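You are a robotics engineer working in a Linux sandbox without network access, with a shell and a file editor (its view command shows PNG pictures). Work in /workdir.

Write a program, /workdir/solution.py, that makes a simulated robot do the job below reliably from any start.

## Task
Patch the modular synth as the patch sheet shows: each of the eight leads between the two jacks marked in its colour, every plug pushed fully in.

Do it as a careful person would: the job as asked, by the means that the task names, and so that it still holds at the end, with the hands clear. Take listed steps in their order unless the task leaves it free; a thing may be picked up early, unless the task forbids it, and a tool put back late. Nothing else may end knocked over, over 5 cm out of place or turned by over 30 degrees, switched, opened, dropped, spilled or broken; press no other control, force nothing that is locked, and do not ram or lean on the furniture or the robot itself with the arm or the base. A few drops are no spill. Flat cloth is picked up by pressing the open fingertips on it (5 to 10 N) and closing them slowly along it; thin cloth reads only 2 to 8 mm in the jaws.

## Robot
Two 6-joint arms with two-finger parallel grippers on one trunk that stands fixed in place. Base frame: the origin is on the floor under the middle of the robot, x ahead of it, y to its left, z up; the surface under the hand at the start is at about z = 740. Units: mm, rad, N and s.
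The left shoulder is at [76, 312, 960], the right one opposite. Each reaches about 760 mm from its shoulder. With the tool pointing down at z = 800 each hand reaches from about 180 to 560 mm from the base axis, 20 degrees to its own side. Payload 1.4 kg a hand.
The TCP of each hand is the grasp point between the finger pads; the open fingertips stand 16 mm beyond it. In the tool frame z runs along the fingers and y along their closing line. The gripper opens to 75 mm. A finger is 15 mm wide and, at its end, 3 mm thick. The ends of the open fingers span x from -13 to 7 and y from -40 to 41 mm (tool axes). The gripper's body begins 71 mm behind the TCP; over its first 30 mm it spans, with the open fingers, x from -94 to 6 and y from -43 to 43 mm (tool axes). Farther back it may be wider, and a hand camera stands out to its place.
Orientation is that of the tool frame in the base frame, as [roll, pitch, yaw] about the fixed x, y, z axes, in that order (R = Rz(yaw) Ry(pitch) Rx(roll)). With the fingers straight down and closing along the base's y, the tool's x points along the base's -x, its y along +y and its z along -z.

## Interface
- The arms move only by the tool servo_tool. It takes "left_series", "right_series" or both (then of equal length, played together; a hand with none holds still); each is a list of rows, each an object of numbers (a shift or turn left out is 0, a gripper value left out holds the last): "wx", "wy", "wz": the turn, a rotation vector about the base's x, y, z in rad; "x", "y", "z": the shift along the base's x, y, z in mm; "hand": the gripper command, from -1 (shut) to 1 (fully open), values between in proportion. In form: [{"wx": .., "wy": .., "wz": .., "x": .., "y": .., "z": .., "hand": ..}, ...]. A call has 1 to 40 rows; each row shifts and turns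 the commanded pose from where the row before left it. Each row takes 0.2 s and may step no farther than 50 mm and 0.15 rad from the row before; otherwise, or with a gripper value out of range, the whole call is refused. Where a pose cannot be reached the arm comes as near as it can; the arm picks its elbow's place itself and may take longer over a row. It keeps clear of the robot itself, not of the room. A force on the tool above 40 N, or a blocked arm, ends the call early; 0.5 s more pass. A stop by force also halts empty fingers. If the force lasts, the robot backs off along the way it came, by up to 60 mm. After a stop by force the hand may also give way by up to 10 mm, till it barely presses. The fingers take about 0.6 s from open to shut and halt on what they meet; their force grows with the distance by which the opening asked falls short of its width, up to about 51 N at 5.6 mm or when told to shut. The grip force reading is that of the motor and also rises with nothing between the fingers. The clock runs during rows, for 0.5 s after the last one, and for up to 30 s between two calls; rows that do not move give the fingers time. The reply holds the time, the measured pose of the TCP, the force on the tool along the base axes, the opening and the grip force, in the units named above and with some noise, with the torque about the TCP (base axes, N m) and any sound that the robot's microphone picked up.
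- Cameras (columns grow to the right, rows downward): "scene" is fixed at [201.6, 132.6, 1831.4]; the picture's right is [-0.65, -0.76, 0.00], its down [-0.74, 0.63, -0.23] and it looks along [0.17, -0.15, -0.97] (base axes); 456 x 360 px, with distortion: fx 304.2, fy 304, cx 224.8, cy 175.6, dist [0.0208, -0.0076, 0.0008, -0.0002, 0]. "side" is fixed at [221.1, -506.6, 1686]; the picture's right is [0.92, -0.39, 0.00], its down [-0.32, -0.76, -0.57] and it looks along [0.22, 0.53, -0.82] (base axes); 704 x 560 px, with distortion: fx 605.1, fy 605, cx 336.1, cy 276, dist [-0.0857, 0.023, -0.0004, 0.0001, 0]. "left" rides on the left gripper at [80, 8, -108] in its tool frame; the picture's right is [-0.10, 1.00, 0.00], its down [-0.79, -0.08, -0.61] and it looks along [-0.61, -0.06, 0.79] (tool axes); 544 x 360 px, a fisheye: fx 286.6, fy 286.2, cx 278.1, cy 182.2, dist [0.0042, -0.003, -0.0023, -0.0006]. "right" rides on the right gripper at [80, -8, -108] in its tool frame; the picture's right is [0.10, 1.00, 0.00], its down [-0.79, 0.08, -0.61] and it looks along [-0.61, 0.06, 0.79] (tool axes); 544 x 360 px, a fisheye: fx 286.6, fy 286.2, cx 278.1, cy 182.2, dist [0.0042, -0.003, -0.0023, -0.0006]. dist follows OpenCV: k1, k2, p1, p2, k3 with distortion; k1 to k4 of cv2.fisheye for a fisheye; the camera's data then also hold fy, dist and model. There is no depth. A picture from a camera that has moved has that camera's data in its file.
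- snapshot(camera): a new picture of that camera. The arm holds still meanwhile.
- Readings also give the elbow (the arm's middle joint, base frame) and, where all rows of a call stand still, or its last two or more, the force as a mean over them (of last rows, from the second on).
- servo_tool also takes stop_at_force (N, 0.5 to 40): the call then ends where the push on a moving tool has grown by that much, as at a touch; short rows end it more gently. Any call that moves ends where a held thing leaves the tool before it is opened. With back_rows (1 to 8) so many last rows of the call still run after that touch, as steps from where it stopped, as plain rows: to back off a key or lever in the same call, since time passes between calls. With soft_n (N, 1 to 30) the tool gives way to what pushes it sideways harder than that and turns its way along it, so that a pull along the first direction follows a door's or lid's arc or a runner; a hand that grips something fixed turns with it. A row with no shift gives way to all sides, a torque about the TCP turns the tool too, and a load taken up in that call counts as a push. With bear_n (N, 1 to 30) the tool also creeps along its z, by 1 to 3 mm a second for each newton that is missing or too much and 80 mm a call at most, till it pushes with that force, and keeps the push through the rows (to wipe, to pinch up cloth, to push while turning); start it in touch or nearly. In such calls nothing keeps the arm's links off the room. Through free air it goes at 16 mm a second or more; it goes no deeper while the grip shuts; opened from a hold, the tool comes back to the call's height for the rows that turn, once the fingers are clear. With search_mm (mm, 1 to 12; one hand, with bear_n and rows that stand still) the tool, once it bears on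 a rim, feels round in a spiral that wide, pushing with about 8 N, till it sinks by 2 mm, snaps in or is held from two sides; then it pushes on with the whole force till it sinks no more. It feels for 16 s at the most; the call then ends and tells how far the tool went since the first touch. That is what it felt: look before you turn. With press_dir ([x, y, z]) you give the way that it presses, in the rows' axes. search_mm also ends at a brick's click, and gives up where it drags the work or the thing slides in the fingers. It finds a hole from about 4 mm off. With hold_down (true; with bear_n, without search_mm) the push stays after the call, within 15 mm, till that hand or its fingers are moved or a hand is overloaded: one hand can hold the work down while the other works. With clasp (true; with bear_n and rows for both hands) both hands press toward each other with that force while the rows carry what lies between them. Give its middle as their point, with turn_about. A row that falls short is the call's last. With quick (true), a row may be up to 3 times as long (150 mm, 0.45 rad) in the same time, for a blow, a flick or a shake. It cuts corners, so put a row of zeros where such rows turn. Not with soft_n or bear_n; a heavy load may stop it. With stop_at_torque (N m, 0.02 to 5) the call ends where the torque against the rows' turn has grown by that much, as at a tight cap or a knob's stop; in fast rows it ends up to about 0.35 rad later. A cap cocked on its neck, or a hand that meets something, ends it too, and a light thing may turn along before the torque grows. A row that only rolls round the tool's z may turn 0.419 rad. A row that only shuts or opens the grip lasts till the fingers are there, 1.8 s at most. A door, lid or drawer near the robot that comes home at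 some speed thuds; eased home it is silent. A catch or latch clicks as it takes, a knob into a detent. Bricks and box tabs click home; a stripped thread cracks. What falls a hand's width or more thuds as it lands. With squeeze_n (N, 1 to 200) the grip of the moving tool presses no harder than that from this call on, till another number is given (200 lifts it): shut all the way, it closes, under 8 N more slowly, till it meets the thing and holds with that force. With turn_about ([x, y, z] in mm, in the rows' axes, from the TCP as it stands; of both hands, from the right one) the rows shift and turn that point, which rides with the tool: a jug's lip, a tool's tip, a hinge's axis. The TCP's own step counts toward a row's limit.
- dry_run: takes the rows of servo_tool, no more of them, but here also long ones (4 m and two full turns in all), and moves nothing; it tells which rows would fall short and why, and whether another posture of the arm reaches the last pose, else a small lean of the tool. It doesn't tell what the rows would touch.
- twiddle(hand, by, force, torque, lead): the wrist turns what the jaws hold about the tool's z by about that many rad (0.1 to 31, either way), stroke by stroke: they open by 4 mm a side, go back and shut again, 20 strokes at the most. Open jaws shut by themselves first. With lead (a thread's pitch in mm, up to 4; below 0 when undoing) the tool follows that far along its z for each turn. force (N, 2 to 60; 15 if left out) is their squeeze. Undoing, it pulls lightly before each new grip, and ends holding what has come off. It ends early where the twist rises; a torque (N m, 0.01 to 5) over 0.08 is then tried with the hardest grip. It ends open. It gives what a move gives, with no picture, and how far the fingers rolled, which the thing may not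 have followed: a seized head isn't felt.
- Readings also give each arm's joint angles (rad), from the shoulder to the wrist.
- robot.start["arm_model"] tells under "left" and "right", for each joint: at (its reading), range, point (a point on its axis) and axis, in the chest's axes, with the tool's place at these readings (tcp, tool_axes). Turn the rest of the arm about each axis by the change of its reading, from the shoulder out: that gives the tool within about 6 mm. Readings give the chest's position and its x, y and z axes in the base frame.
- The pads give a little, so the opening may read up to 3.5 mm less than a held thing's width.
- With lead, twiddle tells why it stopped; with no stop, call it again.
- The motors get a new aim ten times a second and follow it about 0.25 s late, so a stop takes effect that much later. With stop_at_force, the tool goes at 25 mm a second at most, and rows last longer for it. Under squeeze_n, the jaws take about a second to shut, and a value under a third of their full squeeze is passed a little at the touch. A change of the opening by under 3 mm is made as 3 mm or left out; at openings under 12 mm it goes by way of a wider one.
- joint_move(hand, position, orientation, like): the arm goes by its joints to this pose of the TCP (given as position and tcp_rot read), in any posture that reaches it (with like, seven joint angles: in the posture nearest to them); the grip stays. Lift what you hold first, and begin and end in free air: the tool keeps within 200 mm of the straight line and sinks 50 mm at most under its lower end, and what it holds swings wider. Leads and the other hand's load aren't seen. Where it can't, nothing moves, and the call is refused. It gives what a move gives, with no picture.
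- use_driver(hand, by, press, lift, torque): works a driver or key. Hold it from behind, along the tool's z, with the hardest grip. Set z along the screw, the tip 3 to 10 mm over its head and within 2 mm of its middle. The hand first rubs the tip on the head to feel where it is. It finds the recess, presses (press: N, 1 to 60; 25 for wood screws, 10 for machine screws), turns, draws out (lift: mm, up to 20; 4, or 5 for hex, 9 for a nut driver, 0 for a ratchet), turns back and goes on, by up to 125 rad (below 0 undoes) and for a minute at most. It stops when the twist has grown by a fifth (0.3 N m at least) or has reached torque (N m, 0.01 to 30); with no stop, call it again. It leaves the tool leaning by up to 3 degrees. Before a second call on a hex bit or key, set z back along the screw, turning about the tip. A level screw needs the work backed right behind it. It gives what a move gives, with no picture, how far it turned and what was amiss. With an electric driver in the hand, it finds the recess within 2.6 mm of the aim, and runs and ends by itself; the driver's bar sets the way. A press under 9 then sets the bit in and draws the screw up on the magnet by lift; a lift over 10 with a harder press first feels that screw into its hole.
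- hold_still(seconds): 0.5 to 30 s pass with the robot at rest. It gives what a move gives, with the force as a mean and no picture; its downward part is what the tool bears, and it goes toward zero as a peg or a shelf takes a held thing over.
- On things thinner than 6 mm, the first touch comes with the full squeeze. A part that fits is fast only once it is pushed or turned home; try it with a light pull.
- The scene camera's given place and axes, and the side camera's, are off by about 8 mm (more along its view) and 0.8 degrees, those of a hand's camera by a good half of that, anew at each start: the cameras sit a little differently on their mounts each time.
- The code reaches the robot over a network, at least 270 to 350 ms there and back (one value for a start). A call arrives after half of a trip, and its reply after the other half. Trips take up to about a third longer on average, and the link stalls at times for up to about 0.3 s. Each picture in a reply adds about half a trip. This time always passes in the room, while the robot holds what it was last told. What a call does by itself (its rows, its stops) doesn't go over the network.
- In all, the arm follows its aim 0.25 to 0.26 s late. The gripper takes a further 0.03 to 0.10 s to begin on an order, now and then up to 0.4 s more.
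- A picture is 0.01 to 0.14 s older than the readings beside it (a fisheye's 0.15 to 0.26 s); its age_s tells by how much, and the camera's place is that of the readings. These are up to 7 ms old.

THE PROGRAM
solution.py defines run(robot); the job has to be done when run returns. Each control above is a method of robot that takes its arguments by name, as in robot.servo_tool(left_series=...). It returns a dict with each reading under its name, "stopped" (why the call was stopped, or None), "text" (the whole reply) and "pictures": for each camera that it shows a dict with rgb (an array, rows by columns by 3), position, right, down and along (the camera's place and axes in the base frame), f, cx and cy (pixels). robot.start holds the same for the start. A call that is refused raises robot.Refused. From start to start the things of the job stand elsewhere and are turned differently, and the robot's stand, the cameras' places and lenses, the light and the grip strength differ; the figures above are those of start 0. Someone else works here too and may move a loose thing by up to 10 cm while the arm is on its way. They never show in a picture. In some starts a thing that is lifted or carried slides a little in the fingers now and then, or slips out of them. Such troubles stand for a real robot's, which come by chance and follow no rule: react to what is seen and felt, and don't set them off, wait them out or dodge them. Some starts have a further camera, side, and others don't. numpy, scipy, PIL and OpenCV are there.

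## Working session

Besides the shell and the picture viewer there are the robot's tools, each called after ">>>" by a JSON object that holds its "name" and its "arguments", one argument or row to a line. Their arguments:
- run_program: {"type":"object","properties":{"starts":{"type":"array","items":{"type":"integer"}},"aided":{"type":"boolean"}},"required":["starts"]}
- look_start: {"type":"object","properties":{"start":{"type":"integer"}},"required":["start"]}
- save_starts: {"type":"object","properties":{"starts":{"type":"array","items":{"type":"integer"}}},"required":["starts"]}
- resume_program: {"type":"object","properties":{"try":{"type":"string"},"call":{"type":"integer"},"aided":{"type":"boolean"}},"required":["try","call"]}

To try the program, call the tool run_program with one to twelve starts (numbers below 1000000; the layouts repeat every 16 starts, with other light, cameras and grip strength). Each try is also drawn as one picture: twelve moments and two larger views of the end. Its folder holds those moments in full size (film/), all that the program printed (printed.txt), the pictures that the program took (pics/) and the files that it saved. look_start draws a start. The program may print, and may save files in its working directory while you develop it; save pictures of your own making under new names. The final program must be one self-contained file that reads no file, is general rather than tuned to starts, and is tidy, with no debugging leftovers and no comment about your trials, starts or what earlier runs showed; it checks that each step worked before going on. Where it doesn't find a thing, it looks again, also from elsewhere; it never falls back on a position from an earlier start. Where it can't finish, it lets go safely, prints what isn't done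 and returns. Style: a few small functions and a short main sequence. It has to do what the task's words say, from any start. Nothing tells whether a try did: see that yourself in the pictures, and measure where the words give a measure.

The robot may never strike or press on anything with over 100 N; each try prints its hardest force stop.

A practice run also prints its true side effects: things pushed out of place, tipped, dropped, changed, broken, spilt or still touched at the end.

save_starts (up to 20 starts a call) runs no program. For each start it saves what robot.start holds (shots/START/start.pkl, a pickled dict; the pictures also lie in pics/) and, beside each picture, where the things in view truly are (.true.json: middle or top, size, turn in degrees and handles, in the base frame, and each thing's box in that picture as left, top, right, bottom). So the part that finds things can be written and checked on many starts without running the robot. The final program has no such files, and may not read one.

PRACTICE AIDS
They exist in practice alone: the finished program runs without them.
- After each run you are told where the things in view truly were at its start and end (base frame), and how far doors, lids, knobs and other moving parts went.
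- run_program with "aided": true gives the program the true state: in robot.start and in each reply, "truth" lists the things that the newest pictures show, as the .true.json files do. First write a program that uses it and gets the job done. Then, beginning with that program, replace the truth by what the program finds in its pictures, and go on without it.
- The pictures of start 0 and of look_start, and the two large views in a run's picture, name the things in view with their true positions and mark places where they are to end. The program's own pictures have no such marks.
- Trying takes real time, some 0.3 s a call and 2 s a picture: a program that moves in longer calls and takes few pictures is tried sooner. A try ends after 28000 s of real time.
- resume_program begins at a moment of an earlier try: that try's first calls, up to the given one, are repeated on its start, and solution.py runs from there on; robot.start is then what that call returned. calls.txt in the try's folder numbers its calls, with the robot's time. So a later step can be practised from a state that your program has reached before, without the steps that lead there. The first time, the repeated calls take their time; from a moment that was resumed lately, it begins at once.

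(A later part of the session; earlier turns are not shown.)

```bash
cd /workdir; cat src/h_plug_in.py src/y_main.py; cat dev/mk.sh dev/hook.py dev/n.sh dev/lib.py dev/x0.py
```

```text
# ---------------------------------------------------------------- carrying a lead

HANGING = 1130.0


def carry(arm, goals, step=25.0):
    if not arm.follow(goals, step=step) or not arm.holds_plug():
        raise Setback('the plug did not stay in the fingers')


def hanging_over(arm, point, height):
    """Joint angles from which the loose end of a held lead hangs above a point, or as near as can be."""
    lean, back = grid(np.radians([45, 35, 25, 55, 15]), np.arange(0, 200, 10))
    azimuth = arm.radial(point)
    p = np.r_[point[:2], height] - np.outer(50 + back, heading(azimuth))
    q, margin = inverse(arm.hand, p, leaning(azimuth, lean))
    return q[np.argmin(back + 30 * np.abs(lean - lean[0]) + 1e4 * (margin < 0.05))]


def lift_out(bench, arm):
    """Lifts a whole lead clear of the others."""
    start = arm.tip_place()
    carry(arm, [raised(arm, arm.joints(), 900), hanging_over(arm, start, HANGING)])
    arm.robot.hold_still(seconds=1.0)


def before_synth(bench, y, distance):
    """The point on the table at that y which lies so far before the synth's front wall."""
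    place, axes = bench.synth
    return np.array([place[0] - (65 + distance + (y - place[1]) * axes[1, 0]) / axes[0, 0], y, TABLE])


def lay_out(bench, arm, receiver):
    """Lays the held lead down before the synth, with one plug handy for the receiving arm."""
    lift_out(bench, arm)
    s = SIDE[receiver.hand]
    start, end = before_synth(bench, 130 * s, 50), before_synth(bench, -130 * s, 100)
    carry(arm, [hanging_over(arm, start, HANGING), hanging_over(arm, start, 975),
                hanging_over(arm, (start + end) / 2, 880)])
    put_down(bench, arm, end)


def put_down(bench, arm, point):
    lean = np.radians(np.arange(0, 46, 5))
    q, margin = inverse(arm.hand, point + 42 * UP, leaning(arm.radial(point), lean))
    carry(arm, [raised(arm, q[np.argmax(margin > 0.08)], 830), q[np.argmax(margin > 0.08)]], 15)
    let_go(arm)


def let_go(arm):
    arm.grip(WIDE)
    arm.follow([raised(arm, arm.joints(), 860)], step=20)


# ---------------------------------------------------------------- plugging in

LEAN = np.radians(48)


def plan_insertion(bench, arm, jack, tip, slant):
    """The cost and the tool axes of the best way to hold a plug over a jack, or None."""
    hole = bench.jack(jack)
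    square = np.arctan2(bench.synth[1][1, 0], bench.synth[1][0, 0])
    azimuth, tilt = grid(square + np.radians(np.arange(-65, 66, 5)), np.radians([6, 4, 2, 0, -2, -4]))
    R = leaning(azimuth, slant - tilt)
    _, margin_above, _ = bench.clearance(arm, hole + 30 * UP - R @ tip, R, 9)
    _, margin, gap = bench.clearance(arm, hole - PIN * UP - R @ tip, R, 9)
    margin = np.minimum(margin, margin_above)
    cost = (np.abs(azimuth - square) + 1.5 * np.abs(azimuth - arm.radial(hole)) + 4 * np.abs(tilt)
            + 12 * np.maximum(slant - tilt - LEAN, 0) + np.maximum(2.5 - gap, 0) / 2 + 6 * np.maximum(0.25 - margin, 0))
    cost[(margin < 0.04) | (gap < -4)] = np.inf
    return (cost.min(), R[cost.argmin()]) if np.isfinite(cost.min()) else None


def hover(bench, arm, hole, R):
    """Brings the held tip to just above a jack, and measures on the way how the plug sits in the fingers."""
    views = []
    for height, aside in ((42, 6), (28, -6), (16, 0)):
        carry(arm, [arm.solve(hole + height * UP + aside * R[:, 1] - R @ arm.tip, R)] * 2, 15)
        views.append(bench.look(arm))
    tip, contrast = held_tip(views, arm.mount, arm.tip, arm.axis)
    say('held', (tip - arm.tip) @ arm.axis, tip[1], contrast, [v.met for v in views])
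    if contrast < 0.15 or not views[-1].met:
        raise Setback('the plug or the panel is not to be seen')
    arm.tip = tip
    for height in (5, 2.5, 2, 2):
        arm.move(hole + height * UP - R @ arm.tip, R, step=6, still=1)
        bench.look(arm, 2)
        miss = arm.tip_place() - hole
        say('hover', miss)
        if height < 5 and norm(miss[:2]) < 1.2 and miss[2] < 3.5:
            break


def feel_for_hole(bench, arm, hole):
    """Slides the tip over the jack's nut till it drops in; each touch tells more of where the tip truly is."""
    ray = unit(arm.tip - arm.mount[0])
    tips = arm.tip + np.outer(RNG.normal(0, 2.0, 4000), ray) + RNG.normal(0, 0.35, (4000, 3))
    belief = np.ones(len(tips))
    first = arm.tip
    arm.nudge(shift=(hole - arm.tip_place()) * [0.7, 0.7, 1] + 0.5 * UP, rows=2)
    arm.nudge(push=-2.0 * UP, rows=2)
    for _ in range(24):
        view = bench.look(arm, 2)
        p, R = arm.pose()
        miss = p + tips @ R.T - hole
        off = norm(miss[:, :2])
        gap = miss[:, 2] - np.interp(off, [1.1, 2, 4, 5.7], [-1.3, 0, 0, -NUT])
        gap = np.where(off < 1.1, np.maximum(gap, 0), gap)
        belief = belief ** 0.8 * (np.exp(-(gap / 0.5) ** 2) + 0.03)
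        likely = tips[np.argsort(-belief)[:300]]
        arm.tip = likely[np.argmax((norm(likely[:, None] - likely) < 1).sum(1))]
        miss = arm.tip_place() - hole
        inside = belief[(off < 1.6) & (p[2] + tips @ R[2] < hole[2] - 1.2)].sum() / belief.sum()
        say('feel', view.met, 'first', p + R @ first - hole, 'now', miss, 'ray', (arm.tip - first) @ ray, 'in', inside, arm.read('force'))
        if inside > 0.7:
            return
        if miss[2] < -1.2 and norm(miss[:2]) > 3.5:
            arm.nudge(shift=4 * UP, push=-arm.force, rows=2)
            bench.look(arm, 2)
            arm.nudge(shift=(hole - arm.tip_place()) * [1, 1, 0])
            arm.nudge(shift=(hole - arm.tip_place()) * [0.5, 0.5, 1], rows=2)
            arm.nudge(push=-2.0 * UP, rows=2)
        else:
            arm.nudge(shift=-miss * [1, 1, 0] * min(1, 1.6 / norm(miss[:2])) - UP * np.clip(miss[2] - 0.7, 0, 2))
    raise Setback('the hole was not found')


def push_home(bench, arm, hole):
    """Pushes straight down, a little harder each time, until the plug snaps in."""
    R = arm.pose()[1]
    R = turn(np.cross(R @ arm.axis, -UP)) @ R
    height, arm.snapped = arm.tip_place()[2], False
    for _ in range(22):
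        view = bench.look(arm, 2)
        felt = arm.read('force')
        sunk = (arm.tip_place()[2] - height) * (view.met > 0)
        spin = 0.5 * rotvec(R @ arm.pose()[1].T) * (view.met > 0)
        say('push', view.met, arm.tip_place() - hole, np.degrees(2 * spin), 'cmd', arm.force, 'felt', felt, truth(arm.colour))
        if arm.snapped:
            return
        height += sunk
        if not arm.nudge(sunk * UP, spin, 0.35 * felt * [1, 1, 0] - np.clip(26 - felt[2], 0, 3) * UP, 2):
            break
    raise Setback('the plug did not snap in')


def ease_off(arm):
    """Takes the push away, so that the fingers can open without a jerk."""
    for _ in range(6):
        felt = arm.read('force')
        if felt[2] < 3.5 or arm.force[2] > -1:
            break
        arm.nudge(push=-arm.force * min(0.6, felt[2] / -arm.force[2]), rows=2)
        say('ease', arm.force, arm.read('force'))


def withdraw(arm):
    arm.grip(NARROW)
    arm.shift(-45 * arm.pose()[1][:, 2], step=12)


def insert(bench, arm, jack):
    hole = bench.jack(jack)
    plan = plan_insertion(bench, arm, jack, arm.tip, np.arctan2(arm.axis[0], arm.axis[2]))
    if not plan:
        raise Setback('the jack cannot be reached')
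    R = plan[1]
    say('insert', jack, arm.hand, 'az', np.degrees(np.arctan2(R[1, 2], R[0, 2])), 'lean', np.degrees(np.arccos(-R[2, 2])), 'cost', plan[0])
    before = hole + 65 * UP - 50 * unit(R[:, 2] * [1, 1, 0]) - R @ arm.tip
    carry(arm, [raised(arm, arm.joints(), 850), arm.solve(before, R)], 20)
    hover(bench, arm, hole, R)
    feel_for_hole(bench, arm, hole)
    try:
        push_home(bench, arm, hole)
    finally:
        ease_off(arm)
    withdraw(arm)

# ---------------------------------------------------------------- the job

def open_jacks(bench, colour):
    return [jack for jack in bench.patch[colour] if jack not in bench.plugged]


def jack_costs(bench, arm, colour):
    """The cost of each open jack of a lead that this arm reaches; the back row comes first."""
    slant = np.radians(53)
    tip = GRIP_POINT + TIP_REACH * np.array([np.sin(slant), 0, np.cos(slant)])
    plans = {jack: plan_insertion(bench, arm, jack, tip, slant) for jack in open_jacks(bench, colour)}
    return {jack: plan[0] - 2 * jack[0] for jack, plan in plans.items() if plan}


def find_lead(bench, colour):
    for _ in range(2):
        if colour in bench.seen:
            plugs = plugs_near(bench, colour, bench.seen[colour])
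            say('found', colour, [(q.middle.round(), round(np.degrees(np.arctan2(q.axis[1], q.axis[0]))), round(np.degrees(np.arcsin(-q.axis[2]))), round(q.score, 2).item()) for q in plugs], truth(colour))
            if plugs:
                return plugs[:len(open_jacks(bench, colour))]
        survey_leads(bench)
    raise Setback('the lead was not found')


def best_grasp(bench, plugs, arms, loose):
    """The best choice of arm and plug, given a cost for each arm; None if there is none."""
    choices = [(grasp.cost + cost - 8 * plug.score + RNG.random(), arm, plug) for arm, cost in arms.items()
               for plug in plugs for grasp in [plan_grasp(bench, arm, plug, loose)] if grasp]
    return min(choices, key=lambda choice: choice[0])[1:] if choices else None


def plug_one_end(bench, colour):
    plugs = find_lead(bench, colour)
    jacks = {arm: costs for arm in bench.arms.values() for costs in [jack_costs(bench, arm, colour)] if costs}
    arms = {arm: min(costs.values()) for arm, costs in jacks.items()}
    both_loose = len(open_jacks(bench, colour)) == 2
    choice = best_grasp(bench, plugs, arms, False)
    if not choice:
        choice = best_grasp(bench, plugs, dict.fromkeys(bench.arms.values(), 0), True)
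        if not choice:
            raise Setback('no plug can be reached')
        say('relocate', colour, choice[0].hand)
        take(bench, choice[0], colour, choice[1], loose=True)
        receiver = min(arms, key=arms.get)
        if both_loose:
            lay_out(bench, choice[0], receiver)
            bench.seen[colour] = before_synth(bench, 80 * SIDE[receiver.hand], 60)
        else:
            bench.seen[colour] = before_synth(bench, bench.jack(open_jacks(bench, colour)[0])[1], 80)
            put_down(bench, choice[0], bench.seen[colour])
        return
    arm, plug = choice
    arm.colour = colour
    jack = min(jacks[arm], key=jacks[arm].get)
    say('take', colour, arm.hand, jack)
    take(bench, arm, colour, plug)
    if both_loose:
        lift_out(bench, arm)
        bench.seen[colour] = landing = before_synth(bench, 0.6 * bench.jack(jack)[1], 75)
        carry(arm, [hanging_over(arm, landing, HANGING), hanging_over(arm, landing, 900)])
    insert(bench, arm, jack)
    bench.plugged[jack] = colour
    say('DONE', colour, jack)


def recover(bench, colour):
    """Puts down whatever a hand still holds."""
    for arm in bench.arms.values():
        if arm.holds_plug():
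            ease_off(arm)
            arm.shift(30 * UP, step=10)
            bench.seen[colour] = before_synth(bench, arm.pose()[0][1], 80)
            put_down(bench, arm, bench.seen[colour])
        elif arm.pose()[0][2] < 850:
            let_go(arm)


def patch_lead(bench, colour):
    for _ in range(4):
        if open_jacks(bench, colour):
            try:
                plug_one_end(bench, colour)
            except Setback as setback:
                say('SETBACK', colour, setback)
                recover(bench, colour)


def run(robot):
    bench = Bench(robot)
    find_synth(bench)
    read_patch(bench)
    survey_leads(bench)
    for colour in sorted(COLOURS, key=lambda colour: bench.patch[colour][1][1])[:LIMIT]:
        patch_lead(bench, colour)
    for arm in bench.arms.values():
        travel(bench, arm, arm.home)
    print(len(bench.plugged), 'plugs in')
#!/bin/bash
# mk.sh [experiment.py] : builds solution.py with the development hooks
cd /workdir; cat src/[a-z]_*.py $1 dev/hook.py > solution.py; python -m pyflakes solution.py 2>/dev/null | head; python -c "import ast;ast.parse(open('solution.py').read())"

# ================================================================ development hooks
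import pickle, time, sys
np.set_printoptions(precision=2, suppress=True, linewidth=200)
LOG = open('log.pk', 'wb'); T0 = time.time()
def rec(kind, **kw):
    pickle.dump((kind, Proxy.n, kw), LOG); LOG.flush()
def pack(r):
    r = {k: v for k, v in r.items() if k not in ('arm_model',)}
    if 'pictures' in r:
        r['pictures'] = {c: dict(p, rgb=cv2.imencode('.png', p['rgb'])[1]) for c, p in r['pictures'].items() if c in SIDE}
    return r
class Proxy:
    n = 0; t = 0; truth = None
    def __init__(s, robot):
        s.robot, s.start, s.Refused = robot, robot.start, robot.Refused; rec('start', r=pack(robot.start))
    def __getattr__(s, name):
        def f(**kw):
            r = getattr(s.robot, name)(**kw); Proxy.n += 1; Proxy.t = r.get('time', Proxy.t)
            if name == 'snapshot': Proxy.truth = r.get('truth')
            rec('call', name=name, kw=kw, r=pack(r))
            if r.get('stopped') and 'as was asked' not in r['stopped']: say('STOP', r['stopped'][:150])
            if r.get('heard'): say('heard', r['heard'])
            return r
        return f
TXT = open('notes.txt', 'w')
def say(*a):
    print(f'[{Proxy.n} {Proxy.t:.0f}s]', *[round(float(x), 2) if isinstance(x, (float, np.floating)) else x for x in a], file=TXT, flush=True)
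def truth(c): return [(t['centre'], t.get('tilt')) for t in Proxy.truth or [] if t['name'].startswith(c) and 'plug' in t['name']]
def state(b):
    return dict(synth=b.synth, sheet=b.sheet, patch=b.patch, plugged=dict(b.plugged), seen=dict(b.seen), arms={h: dict(offset=a.offset, mount=a.mount, white=a.white, home=a.home) for h, a in b.arms.items()})
_look = Bench.look
def look(self, arm, *a, **k):
    o = arm.offset.copy(); v = _look(self, arm, *a, **k)
    p, R, _ = forward(arm.hand, v.joints + o); p1, R1 = arm.tool_of(v)
    rec('look', hand=arm.hand, t=v.t, R=v.R, met=v.met, opening=float(arm.read('opening')), moved=p1 - p, state=state(self), caller=sys._getframe(1).f_code.co_name)
    return v
Bench.look = look
_run = run
def run(robot):
    try: _run(Proxy(robot))
    except Exception:
        import traceback; say(traceback.format_exc()[-900:]); print("EXC")
    finally: say('end', 'real', time.time() - T0)
#!/bin/bash
# n.sh run start : compact notes
sed -E 's/array\(//g; s/np\.float64\(([^)]*)\)/\1/g; s/np\.int64\(([^)]*)\)/\1/g; s/\.0([],) ])/\1/g; s/([0-9])\.([], ])/\1\2/g; s/ +/ /g; s/\[ /[/g; s/ \]/]/g; s/\]\)/]/g; s/ ,/,/g' /workdir/runs/$(printf %03d $1)_start$2/notes.txt
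import glob,pickle,sys
for f in sorted(glob.glob('/workdir/src/[a-y]_*.py')): exec(compile(open(f).read(),f,'exec'))
np.set_printoptions(precision=2,suppress=True,linewidth=200)
from mont import mont,snaps,rundir
def start(s): return pickle.load(open(f'/workdir/shots/{s}/start.pkl','rb'))
def given(p):
    u,_,v=np.linalg.svd(np.array([p['right'],p['down'],p['along']],float).T); return np.array(p['position'],float),u@v
def rpose(st,h): return np.array(st[h+'_position']),Rotation.from_euler('xyz',st[h+'_tcp_rot']).as_matrix()
def draw(im,uv,s,col=(255,0,0),r=1):
    for u in np.asarray(uv).reshape(-1,2):
        if np.abs(u).max()<5000: cv2.circle(im,tuple(((u+.5)*s*16-8).astype(int)),int(r*16),col,-1,cv2.LINE_AA,4)
    return im
def big(rgb,s): return cv2.resize(np.clip(rgb,0,255).astype(np.uint8),None,fx=s,fy=s,interpolation=cv2.INTER_CUBIC)
class Log:
    def __init__(s,r):
        s.dir=rundir(r); s.calls={}; s.looks={}; s.recs=[]
        with open(s.dir+'/log.pk','rb') as f:
            while True:
                try: k,n,kw=pickle.load(f)
                except Exception: break
                if k=='start': s.start=kw['r']
                elif k=='call': s.calls[n]=kw
                elif k=='look': s.looks[n]=kw
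                else: s.recs.append((k,n,kw))
        s.snaps=[n for n,c in s.calls.items() if c['name']=='snapshot']
    def pic(s,n):
        c=s.calls[n]; p=c['r']['pictures'][c['kw']['camera']]; return dict(p,rgb=cv2.imdecode(p['rgb'],1))
    def view(s,n):
        l=s.looks[n]; a=l['state']['arms'][l['hand']]; v=View(s.pic(n),*a['mount']); v.clear=gripper_mask(v,l['opening']); v.white=a['white']; v.t,v.R,v.met=l['t'],l['R'],l['met']; v.synth=l['state']['synth']; v.mount=a['mount']; return v
    def img(s,n,flip=True):
        im=s.pic(n)['rgb']; im=(im[::-1,::-1] if flip else im).copy(); return cv2.putText(im,s.dir.split('_')[-1][5:]+':'+str(n)+s.calls[n]['kw']['camera'][0],(3,14),0,.5,(255,255,0),1,cv2.LINE_AA)
    def truth(s,n,c): return [(t['centre'],t.get('tilt')) for t in s.calls[n]['r'].get('truth') or [] if t['name'].startswith(c) and 'plug' in t['name']]
def runs(r): return [f"{r}:{d.split('start')[-1]}" for d in sorted(glob.glob(f'/workdir/runs/{r:03d}_start*'),key=lambda d:int(d.split('start')[-1]))]
LIMIT = 2
```

View /workdir/start0/pics/000_side.png

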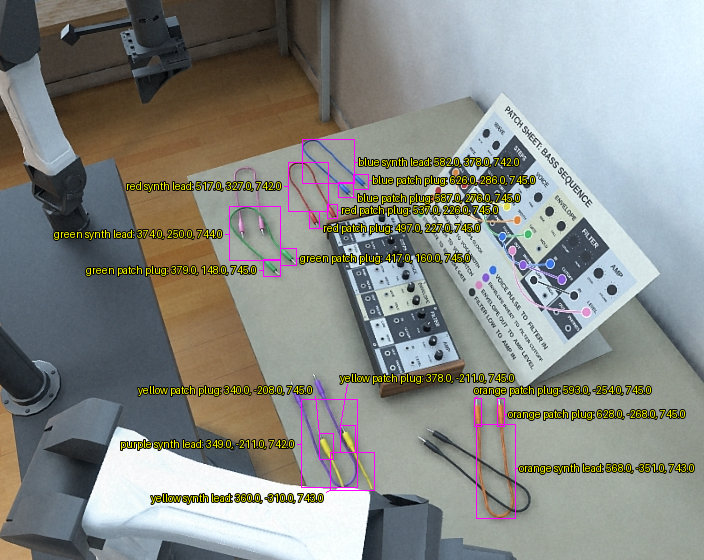

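```bash
cd /workdir; ls runs runs/019_start0 runs/019_start0/film; dev/n.sh 19 0 | cut -c1-220 | head -120; cat dev/mont.py
```

```text
runs:
002_start1
003_start0
004_start0
005_start0
006_start0
007_start0
008_start0
009_start0
010_start0
011_start0
012_start0
013_start0
014_start0
015_start1
015_start2
015_start3
015_start4
015_start5
015_start6
015_start7
015_start8
016_start1
016_start4
017_start0
017_start1
017_start2
017_start3
017_start4
017_start5
017_start6
017_start8
018_start0
018_start2
018_start3
018_start6
019_start0

runs/019_start0:
calls.txt
film
film.png
log.pk
notes.txt
pics
printed.txt
solution.py

runs/019_start0/film:
00_0s.png
01_26s.png
02_45s.png
03_73s.png
04_100s.png
05_126s.png
06_149s.png
07_188s.png
08_233s.png
09_290s.png
10_342s.png
11_409s.png
[38 73s] found red [([496, 228, 745], -85, 15, 0.93), ([535, 229, 746], -83, 14, 0.9)] [([497, 227, 745], 90), ([537, 226, 745], 90)]
[38 73s] take red left (1, 2)
[42 81s] close [([0.96, -1.26, -8.25], 13, 2.5, 0.94)] [0, 0] [([497, 227, 745], 90), ([537, 226, 745], 90)]
[44 84s] near [-0.02 -1.04 -0.03] 6 0.95 slant 50 cost 0.59
[46 87s] down [0.68 -0.65 -9.79] [-5.1 -0.2 11.8]
[47 89s] down [1.55 0.06 -8.03] [-5.5 1.9 22.2]
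[48 90s] down [1.53 1.36 -4.86] [-2.1 3.3 28.2]
[50 92s] opening 8.3 tip [11.83 -0 33.47] slant 43.21
[54 107s] insert (1, 2) left az -22.22 lean 43.21 cost 0.28
[61 115s] held 1.8 0.1 0.48 [213, 226, 227]
[63 117s] hover [0 0.32 4.56]
[65 119s] hover [0.29 0.56 2.09]
[68 122s] feel 219 first [-0.38 0.82 -0.7] now [0.39 0.26 -1.52] ray 1.15 in 0.2 [-2.3 1.3 2.2]
[70 124s] feel 219 first [-0.38 0.82 -0.71] now [0.27 0.29 -1.7] ray 1.09 in 0.24 [1.5 -0.2 3.1]
[72 126s] feel 220 first [-0.37 0.81 -0.71] now [0.28 0.28 -1.7] ray 1.09 in 0.26 [-0.1 0.7 3.4]
[74 128s] feel 219 first [-0.36 0.8 -0.71] now [0.29 0.28 -1.71] ray 1.09 in 0.28 [1.3 -0.5 3.6]
[76 130s] feel 220 first [-0.35 0.8 -0.71] now [0.3 0.28 -1.7] ray 1.09 in 0.28 [1.1 -1.1 2.5]
[78 132s] feel 221 first [-0.33 0.78 -0.72] now [0.32 0.26 -1.71] ray 1.09 in 0.29 [0.8 0.3 2.5]
[80 133s] feel 222 first [-0.31 0.78 -0.72] now [0.34 0.25 -1.71] ray 1.09 in 0.3 [1.2 0.3 2]
[82 135s] feel 221 first [-0.29 0.77 -0.73] now [0.35 0.24 -1.72] ray 1.09 in 0.31 [1 0 3]
[84 137s] feel 219 first [-0.29 0.77 -0.8] now [0.36 0.24 -1.79] ray 1.09 in 0.36 [1.4 0.2 2.8]
[86 139s] feel 222 first [-0.42 0.74 -0.77] now [0.12 0.1 -1.44] ray 0.94 in 0.34 [2 -0.4 2.4]
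[88 141s] feel 221 first [-0.71 0.71 -0.81] now [-0.06 0.19 -1.8] ray 1.09 in 0.41 [2.4 0.1 2.3]
[90 142s] feel 222 first [-3.64 -0.07 -2.49] now [-5.75 0.79 -1.76] ray -2.39 in 0 [0.4 0.9 3.3]
[96 149s] feel 221 first [1.06 -2.28 -0.57] now [-1.03 -1.72 0.12] ray -2.23 in 0 [0.3 0.4 4.7]
[98 151s] feel 221 first [1.08 -2.27 -0.58] now [-1.01 -1.71 0.11] ray -2.23 in 0 [0 0 4.7]
[100 153s] feel 222 first [1.14 -2.27 -0.61] now [-0.83 -1.64 -0.12] ray -2.1 in 0 [-1.7 -0.1 3]
[102 155s] feel 222 first [1.1 -2.3 -0.58] now [-0.51 -1.65 -0.18] ray -1.77 in 0 [-3.4 -0.4 2.9]
[104 156s] feel 219 first [1.04 -2.26 -0.56] now [-0.44 -1.75 -0.11] ray -1.62 in 0 [-2.6 0.4 3.8]
[106 158s] feel 223 first [0.98 -2.27 -0.55] now [-0.55 -1.78 0] ray -1.68 in 0 [1 -1.2 3.5]
[108 160s] feel 219 first [1.07 -2.22 -0.56] now [-0.41 -1.69 -0.11] ray -1.62 in 0 [0.1 -2.1 4.3]
[110 162s] feel 219 first [1.2 -1.91 -0.55] now [0.21 -1.66 -0.3] ray -1.03 in 0 [-1.3 -1.3 3.6]
[112 164s] feel 220 first [1.12 -1.75 -0.51] now [0.87 -1.62 -0.09] ray -0.4 in 0 [1.1 -2.1 2]
[114 166s] feel 222 first [1.07 0.52 -0.52] now [1.33 0.79 -0.24] ray 0.01 in 0 [1.5 -2.4 2.6]
[116 167s] feel 222 first [1.12 0.62 -0.52] now [1.41 0.78 -0.35] ray 0.13 in 0 [1.5 -2 3.7]
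[118 169s] feel 220 first [1.02 1.2 -0.52] now [1.27 1.21 -0.3] ray 0.14 in 0 [2.5 -1.3 4.3]
[119 171s] SETBACK red the hole was not found
[127 184s] found red [([430, 61, 744], -118, 17, 0.85), ([438, 102, 753], 120, 40, 0.83)] [([428, 62, 747], 77), ([436, 105, 755], 50)]
[127 184s] take red left (1, 2)
[131 190s] close [([-0.72, 0.47, -0.18], 6, 45.7, 0.88)] [0, 0] [([428, 62, 747], 77), ([436, 105, 755], 50)]
[133 193s] near [0.2 0.97 2.43] 0.69 0.91 slant 47 cost 0.21
[135 196s] down [-0.23 0.02 0.07] [-1.6 1 0.1]
[137 198s] opening 7.6 tip [17.82 -0 29.65] slant 47.73
[141 209s] insert (1, 2) left az -22.22 lean 47.73 cost 0.28
[148 218s] held -0.4 0.1 0.47 [218, 222, 230]
[150 220s] hover [-1.07 0.38 5.11]
[152 222s] hover [-0.81 0.36 2.12]
[155 225s] feel 220 first [0.42 0 -1.04] now [0.24 0.06 -1.44] ray -0.08 in 0.29 [-0.9 0.7 1.2]
[157 227s] feel 220 first [0.43 -0 -1.06] now [0.1 0.03 -1.65] ray -0.14 in 0.35 [-2.7 0.6 1.1]
[159 229s] feel 220 first [0.44 -0.02 -1.07] now [0.11 0.01 -1.66] ray -0.14 in 0.4 [0.2 -0.1 1.2]
[161 231s] feel 220 first [0.45 -0.02 -1.08] now [0.12 0.01 -1.67] ray -0.14 in 0.43 [0 -0.2 2]
[163 232s] feel 221 first [0.44 -0.02 -1.08] now [0.11 0.01 -1.67] ray -0.14 in 0.44 [0.6 0.6 2.2]
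[165 234s] feel 220 first [0.46 -0.04 -1.1] now [0.13 -0.01 -1.69] ray -0.14 in 0.46 [0.5 -0.7 1.7]
[167 236s] feel 220 first [0.47 -0.04 -1.11] now [0.14 -0.01 -1.7] ray -0.14 in 0.48 [-0.7 -0.4 1.6]
[169 238s] feel 220 first [0.51 -0.18 -1.25] now [0.18 -0.15 -1.84] ray -0.14 in 0.62 [1.6 -1 1.5]
[171 240s] feel 221 first [0.5 -0.18 -1.25] now [0.09 -0.05 -1.64] ray -0.3 in 0.61 [2.4 -0.5 1.2]
[173 242s] feel 221 first [0.5 -0.17 -1.24] now [0.09 -0.04 -1.63] ray -0.3 in 0.6 [3.2 -0.3 1.1]
[175 244s] feel 221 first [0.5 -0.15 -1.23] now [0.09 -0.03 -1.62] ray -0.3 in 0.59 [2.6 -0.7 0.7]
[177 245s] feel 221 first [0.45 -0.14 -1.22] now [0.12 -0.11 -1.81] ray -0.14 in 0.58 [1.6 -0.1 1.3]
[179 247s] feel 222 first [0.46 -0.13 -1.21] now [0.05 -0 -1.6] ray -0.3 in 0.56 [1.8 -0.6 1]
[181 249s] feel 222 first [0.44 -0.12 -1.2] now [0.11 -0.09 -1.79] ray -0.14 in 0.56 [2.1 0 0.3]
[183 251s] feel 221 first [0.42 -0.11 -1.19] now [0.1 -0.08 -1.78] ray -0.14 in 0.55 [1 0.1 1]
[185 253s] feel 223 first [0.45 -0.12 -1.19] now [0.13 -0.08 -1.78] ray -0.14 in 0.55 [2.6 -1.4 1.5]
[187 254s] feel 223 first [0.43 -0.1 -1.19] now [0.01 0.02 -1.58] ray -0.3 in 0.54 [1.6 -0.6 0.6]
[189 256s] feel 222 first [0.4 -0.09 -1.18] now [0.08 -0.06 -1.77] ray -0.14 in 0.54 [1.5 -0.4 1.7]
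[191 258s] feel 222 first [0.43 -0.1 -1.17] now [0.11 -0.07 -1.77] ray -0.14 in 0.53 [3 -1.3 0.5]
[193 260s] feel 222 first [0.42 -0.09 -1.16] now [0.1 -0.06 -1.75] ray -0.14 in 0.51 [2.6 -1.6 0.1]
[195 262s] feel 222 first [0.39 -0.09 -1.15] now [0.07 -0.05 -1.74] ray -0.14 in 0.51 [2.8 -1.9 -0.1]
[197 264s] feel 222 first [0.35 -0.07 -1.13] now [0.02 -0.03 -1.72] ray -0.14 in 0.49 [3.1 -0.5 0.6]
[199 265s] feel 222 first [0.36 -0.08 -1.13] now [-0.05 0.05 -1.53] ray -0.3 in 0.5 [2.8 -1.1 0]
[201 267s] feel 222 first [0.28 -0.04 -1.11] now [-0.04 -0.01 -1.7] ray -0.14 in 0.49 [2.2 -0.6 0.4]
[202 269s] SETBACK red the hole was not found
[210 282s] found red [([431, 106, 747], 136, 25, 0.88), ([371, 107, 743], -131, 30, 0.85)] [([371, 108, 746], 85), ([430, 108, 750], 68)]
[210 282s] take red left (1, 2)
[214 288s] close [([1.2, 1.35, 1.79], 7, 17.9, 0.93)] [0, 0] [([371, 108, 746], 85), ([430, 108, 750], 68)]
[216 290s] near [-0.29 0.09 0.34] 5.09 0.94 slant 60 cost 2.58
[218 294s] down [1.01 0.43 -9.17] [-4.1 2.6 12.9]
[219 295s] down [1.22 -0.12 -7.02] [-2.2 1.4 21]
[220 297s] down [2.12 0.62 -6.28] [-6.6 3.8 28.1]
[222 299s] opening 0 tip [16.32 -0 27.84] slant 63.75
[222 299s] SETBACK red the plug was missed
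[228 307s] found red [([362, 97, 742], -137, 9, 0.9), ([432, 112, 742], 127, 8, 0.87)] [([362, 99, 746], 82), ([430, 115, 745], 85)]
[228 307s] take red left (1, 2)
[232 314s] close [([0.83, 1.7, 1.37], 8, 1.3, 0.91)] [82, 0] [([362, 99, 746], 82), ([430, 115, 745], 85)]
[234 317s] near [0.58 0.19 -1.25] 1.72 0.94 slant 60 cost 2.25
[236 321s] down [1.19 -0.27 -7.08] [2.7 3.3 9.5]
[237 322s] down [1.32 -0.1 -5.77] [4.1 7.5 17.6]
[238 324s] down [1.99 0.42 -4.82] [7.2 10.2 22.5]
[240 325s] opening 8.3 tip [16.42 0 28.03] slant 60.01
[244 337s] insert (1, 2) left az -22.22 lean 54.01 cost 2.36
[251 346s] held 1.8 0.3 0.55 [209, 225, 217]
[253 348s] hover [0.34 -1.41 5.71]
[255 350s] hover [-0.4 -0.88 2.48]
[258 353s] feel 204 first [-0.58 0.39 -0.34] now [-2.23 1.19 0.07] ray -1.88 in 0.02 [1.3 -1.2 1.9]
[260 355s] feel 204 first [0.05 0.03 -1.13] now [-0.85 0.47 -1.23] ray -0.98 in 0.44 [-0.6 0.1 0.4]
[262 357s] feel 202 first [0.23 -0.36 -1.47] now [-0.66 0.16 -1.64] ray -0.98 in 0.77 [-0.8 0.6 0.7]
[263 357s] push 200 [-0.61 0.16 -1.65] [-2.31 -5.85 -0.02] cmd [0 0 -2] felt [-0.8 0.6 0.7] [([551, 92, 815], 4), ([478, 30, 760], 33)]
[265 360s] push 172 [-0.73 0.28 -2.62] [-1.14 -3.05 -0.01] cmd [-0.28 0.21 -5] felt [4.9 -2.5 1.7] [([550, 93, 814], 1), ([478, 30, 760], 33)]
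[267 362s] push 156 [0.09 0.08 -3.27] [-0.62 -1.66 -0.32] cmd [1.44 -0.67 -8] felt [2.4 -1.1 3.5] [([550, 93, 813], 1), ([478, 30, 760], 33)]
[269 364s] push 126 [0.06 0.4 -4.59] [-0.09 -0.53 -0.25] cmd [2.27 -1.05 -11] felt [2.5 -0.6 5] [([549, 93, 812], 2), ([478, 30, 760], 33)]
[271 366s] push 114 [0.22 0.16 -6.25] [-0.2 -0.66 -0.68] cmd [3.15 -1.26 -14] felt [4.4 -1.9 6] [([549, 93, 810], 2), ([478, 30, 760], 33)]
[273 368s] push 93 [0.21 0.99 -7.51] [-0.01 -0.37 -0.61] cmd [4.69 -1.92 -17] felt [4.6 -2 9] [([549, 93, 809], 3), ([478, 30, 760], 33)]
[275 370s] push 0 [-0.02 0.36 -9.46] [-0 -0 -0] cmd [6.3 -2.62 -20] felt [-2.6 1 15.8] [([549, 93, 808], 3), ([478, 30, 760], 33)]
[277 372s] push 0 [-3.09 2 -13.59] [-0 -0 -0] cmd [5.39 -2.27 -23] felt [-0.4 -0.7 17.8] [([549, 93, 807], 3), ([478, 30, 760], 33)]
[279 374s] push 0 [-4.29 1.76 -15.23] [-0 -0 0] cmd [5.25 -2.52 -26] felt [4.1 -1.9 18.7] [([549, 93, 807], 3), ([478, 30, 760], 33)]
[281 376s] push 0 [-4.93 1.39 -16.56] [-0 -0 0] cmd [6.68 -3.19 -29] felt [3.4 -0.8 20] [([549, 93, 807], 3), ([478, 30, 760], 33)]
[283 378s] push 0 [-6.16 2.59 -19.78] [-0 -0 0] cmd [7.87 -3.46 -32] felt [4.3 -2 18.6] [([549, 93, 807], 3), ([478, 30, 760], 33)]
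[285 380s] push 0 [-6.89 2.81 -21.51] [-0 -0 0] cmd [9.38 -4.17 -35] felt [4.7 -2.4 19.8] [([550, 93, 807], 1), ([478, 30, 760], 33)]
[287 382s] push 0 [3.38 -2.21 -5.85] [0 0 0] cmd [11.02 -5 -38] felt [4.8 -2.5 -0.1] [([550, 93, 807], 1), ([478, 30, 760], 33)]
[289 384s] push 0 [2.72 -1.71 -5.31] [0 0 0] cmd [12.7 -5.88 -41] felt [10.6 -4.4 -3.8] [([549, 93, 807], 1), ([478, 30, 760], 33)]
[291 386s] push 0 [2.55 -2.15 -6.05] [0 0 0] cmd [16.41 -7.42 -44] felt [3.4 -0.9 1.2] [([549, 93, 807], 1), ([478, 30, 760], 33)]
[293 388s] push 0 [0.14 -0.53 -6.28] [0 0 0] cmd [17.61 -7.74 -47] felt [11.2 -4.7 -3.4] [([547, 94, 807], 1), ([476, 31, 760], 33)]
[295 390s] push 0 [0.64 -0.26 -6.58] [0 0 0] cmd [21.52 -9.38 -50] felt [5 -3.1 0.8] [([547, 94, 807], 1), ([476, 31, 760], 33)]
[297 392s] push 0 [-0.96 -0.79 -7.2] [0 0 0] cmd [23.27 -10.46 -53] felt [9.8 -4.1 -1.2] [([547, 94, 807], 2), ([476, 31, 760], 33)]
[299 394s] push 0 [-0.76 -0.9 -7.2] [0 0 0] cmd [26.7 -11.9 -56] felt [7.7 -3 -0.2] [([547, 94, 807], 2), ([476, 31, 760], 33)]
[301 396s] push 0 [-1.51 -1.08 -7.84] [0 0 0] cmd [29.4 -12.95 -59] felt [7.3 -2.6 2] [([547, 94, 807], 2), ([476, 31, 760], 33)]
[303 398s] push 0 [-1.79 -0.51 -8.03] [0 0 0] cmd [31.95 -13.86 -62] felt [10.4 -3.6 -0.5] [([547, 94, 807], 2), ([476, 31, 760], 33)]
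[305 400s] push 0 [-0.88 -0.39 -8.41] [0 0 0] cmd [35.59 -15.12 -65] felt [3.1 -1.5 7.4] [([547, 94, 807], 2), ([476, 31, 760], 33)]
[306 402s] SETBACK red the plug did not snap in
[308 409s] STOP stopped in row 19 (left hand): the force on the tool passed its limit at 59 N (the readings are from after the stop); the commanded pose is now the me
import sys,glob,os
from PIL import Image, ImageDraw
def mont(files,cols=3,scale=1,crop=None,out='/workdir/v/b.png'):
    ims=[]
    for f in files:
        im=Image.open(f).convert('RGB') if isinstance(f,str) else Image.fromarray(f)
        if crop: im=im.crop(crop)
        im=im.resize((int(im.width*scale),int(im.height*scale)),Image.LANCZOS)
        if isinstance(f,str): ImageDraw.Draw(im).text((3,3),os.path.basename(f)[:-4],fill=(255,0,0))
        ims.append(im)
    w=max(i.width for i in ims); h=max(i.height for i in ims); cols=min(cols,len(ims))
    W=Image.new('RGB',(w*cols,h*((len(ims)+cols-1)//cols)))
    for i,im in enumerate(ims): W.paste(im,((i%cols)*w,(i//cols)*h))
    W.save(out)
def rundir(r):
    r=str(r).split(':'); return sorted(glob.glob(f'/workdir/runs/{int(r[0]):03d}_start'+(r[1] if len(r)>1 else '*')))[-1]
import pickle
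def snaps(r):
    L=pickle.load(open(rundir(r)+'/log.pkl','rb'))
    out={}
    for n,name,kw,rep in L:
        if name=='snap': out[n]=dict(rep['pictures'][kw['c']],cam=kw['c'],tag=kw['tag'],state=kw['state'],truth=rep.get('truth'))
    return out
if __name__=='__main__':
    import cv2
    S=snaps(sys.argv[1]); ns=[int(n) for n in sys.argv[2].split(',')] if sys.argv[2]!='all' else list(S)
    crop=tuple(map(int,sys.argv[5].split(','))) if len(sys.argv)>5 else None
    fs=[cv2.putText(S[n]['rgb'].copy(),str(n),((crop[0] if crop else 0)+3,(crop[1] if crop else 0)+12),0,.4,(255,0,0)) for n in ns]
    mont(fs,int(sys.argv[3]) if len(sys.argv)>3 else 3,float(sys.argv[4]) if len(sys.argv)>4 else 1,crop)
```

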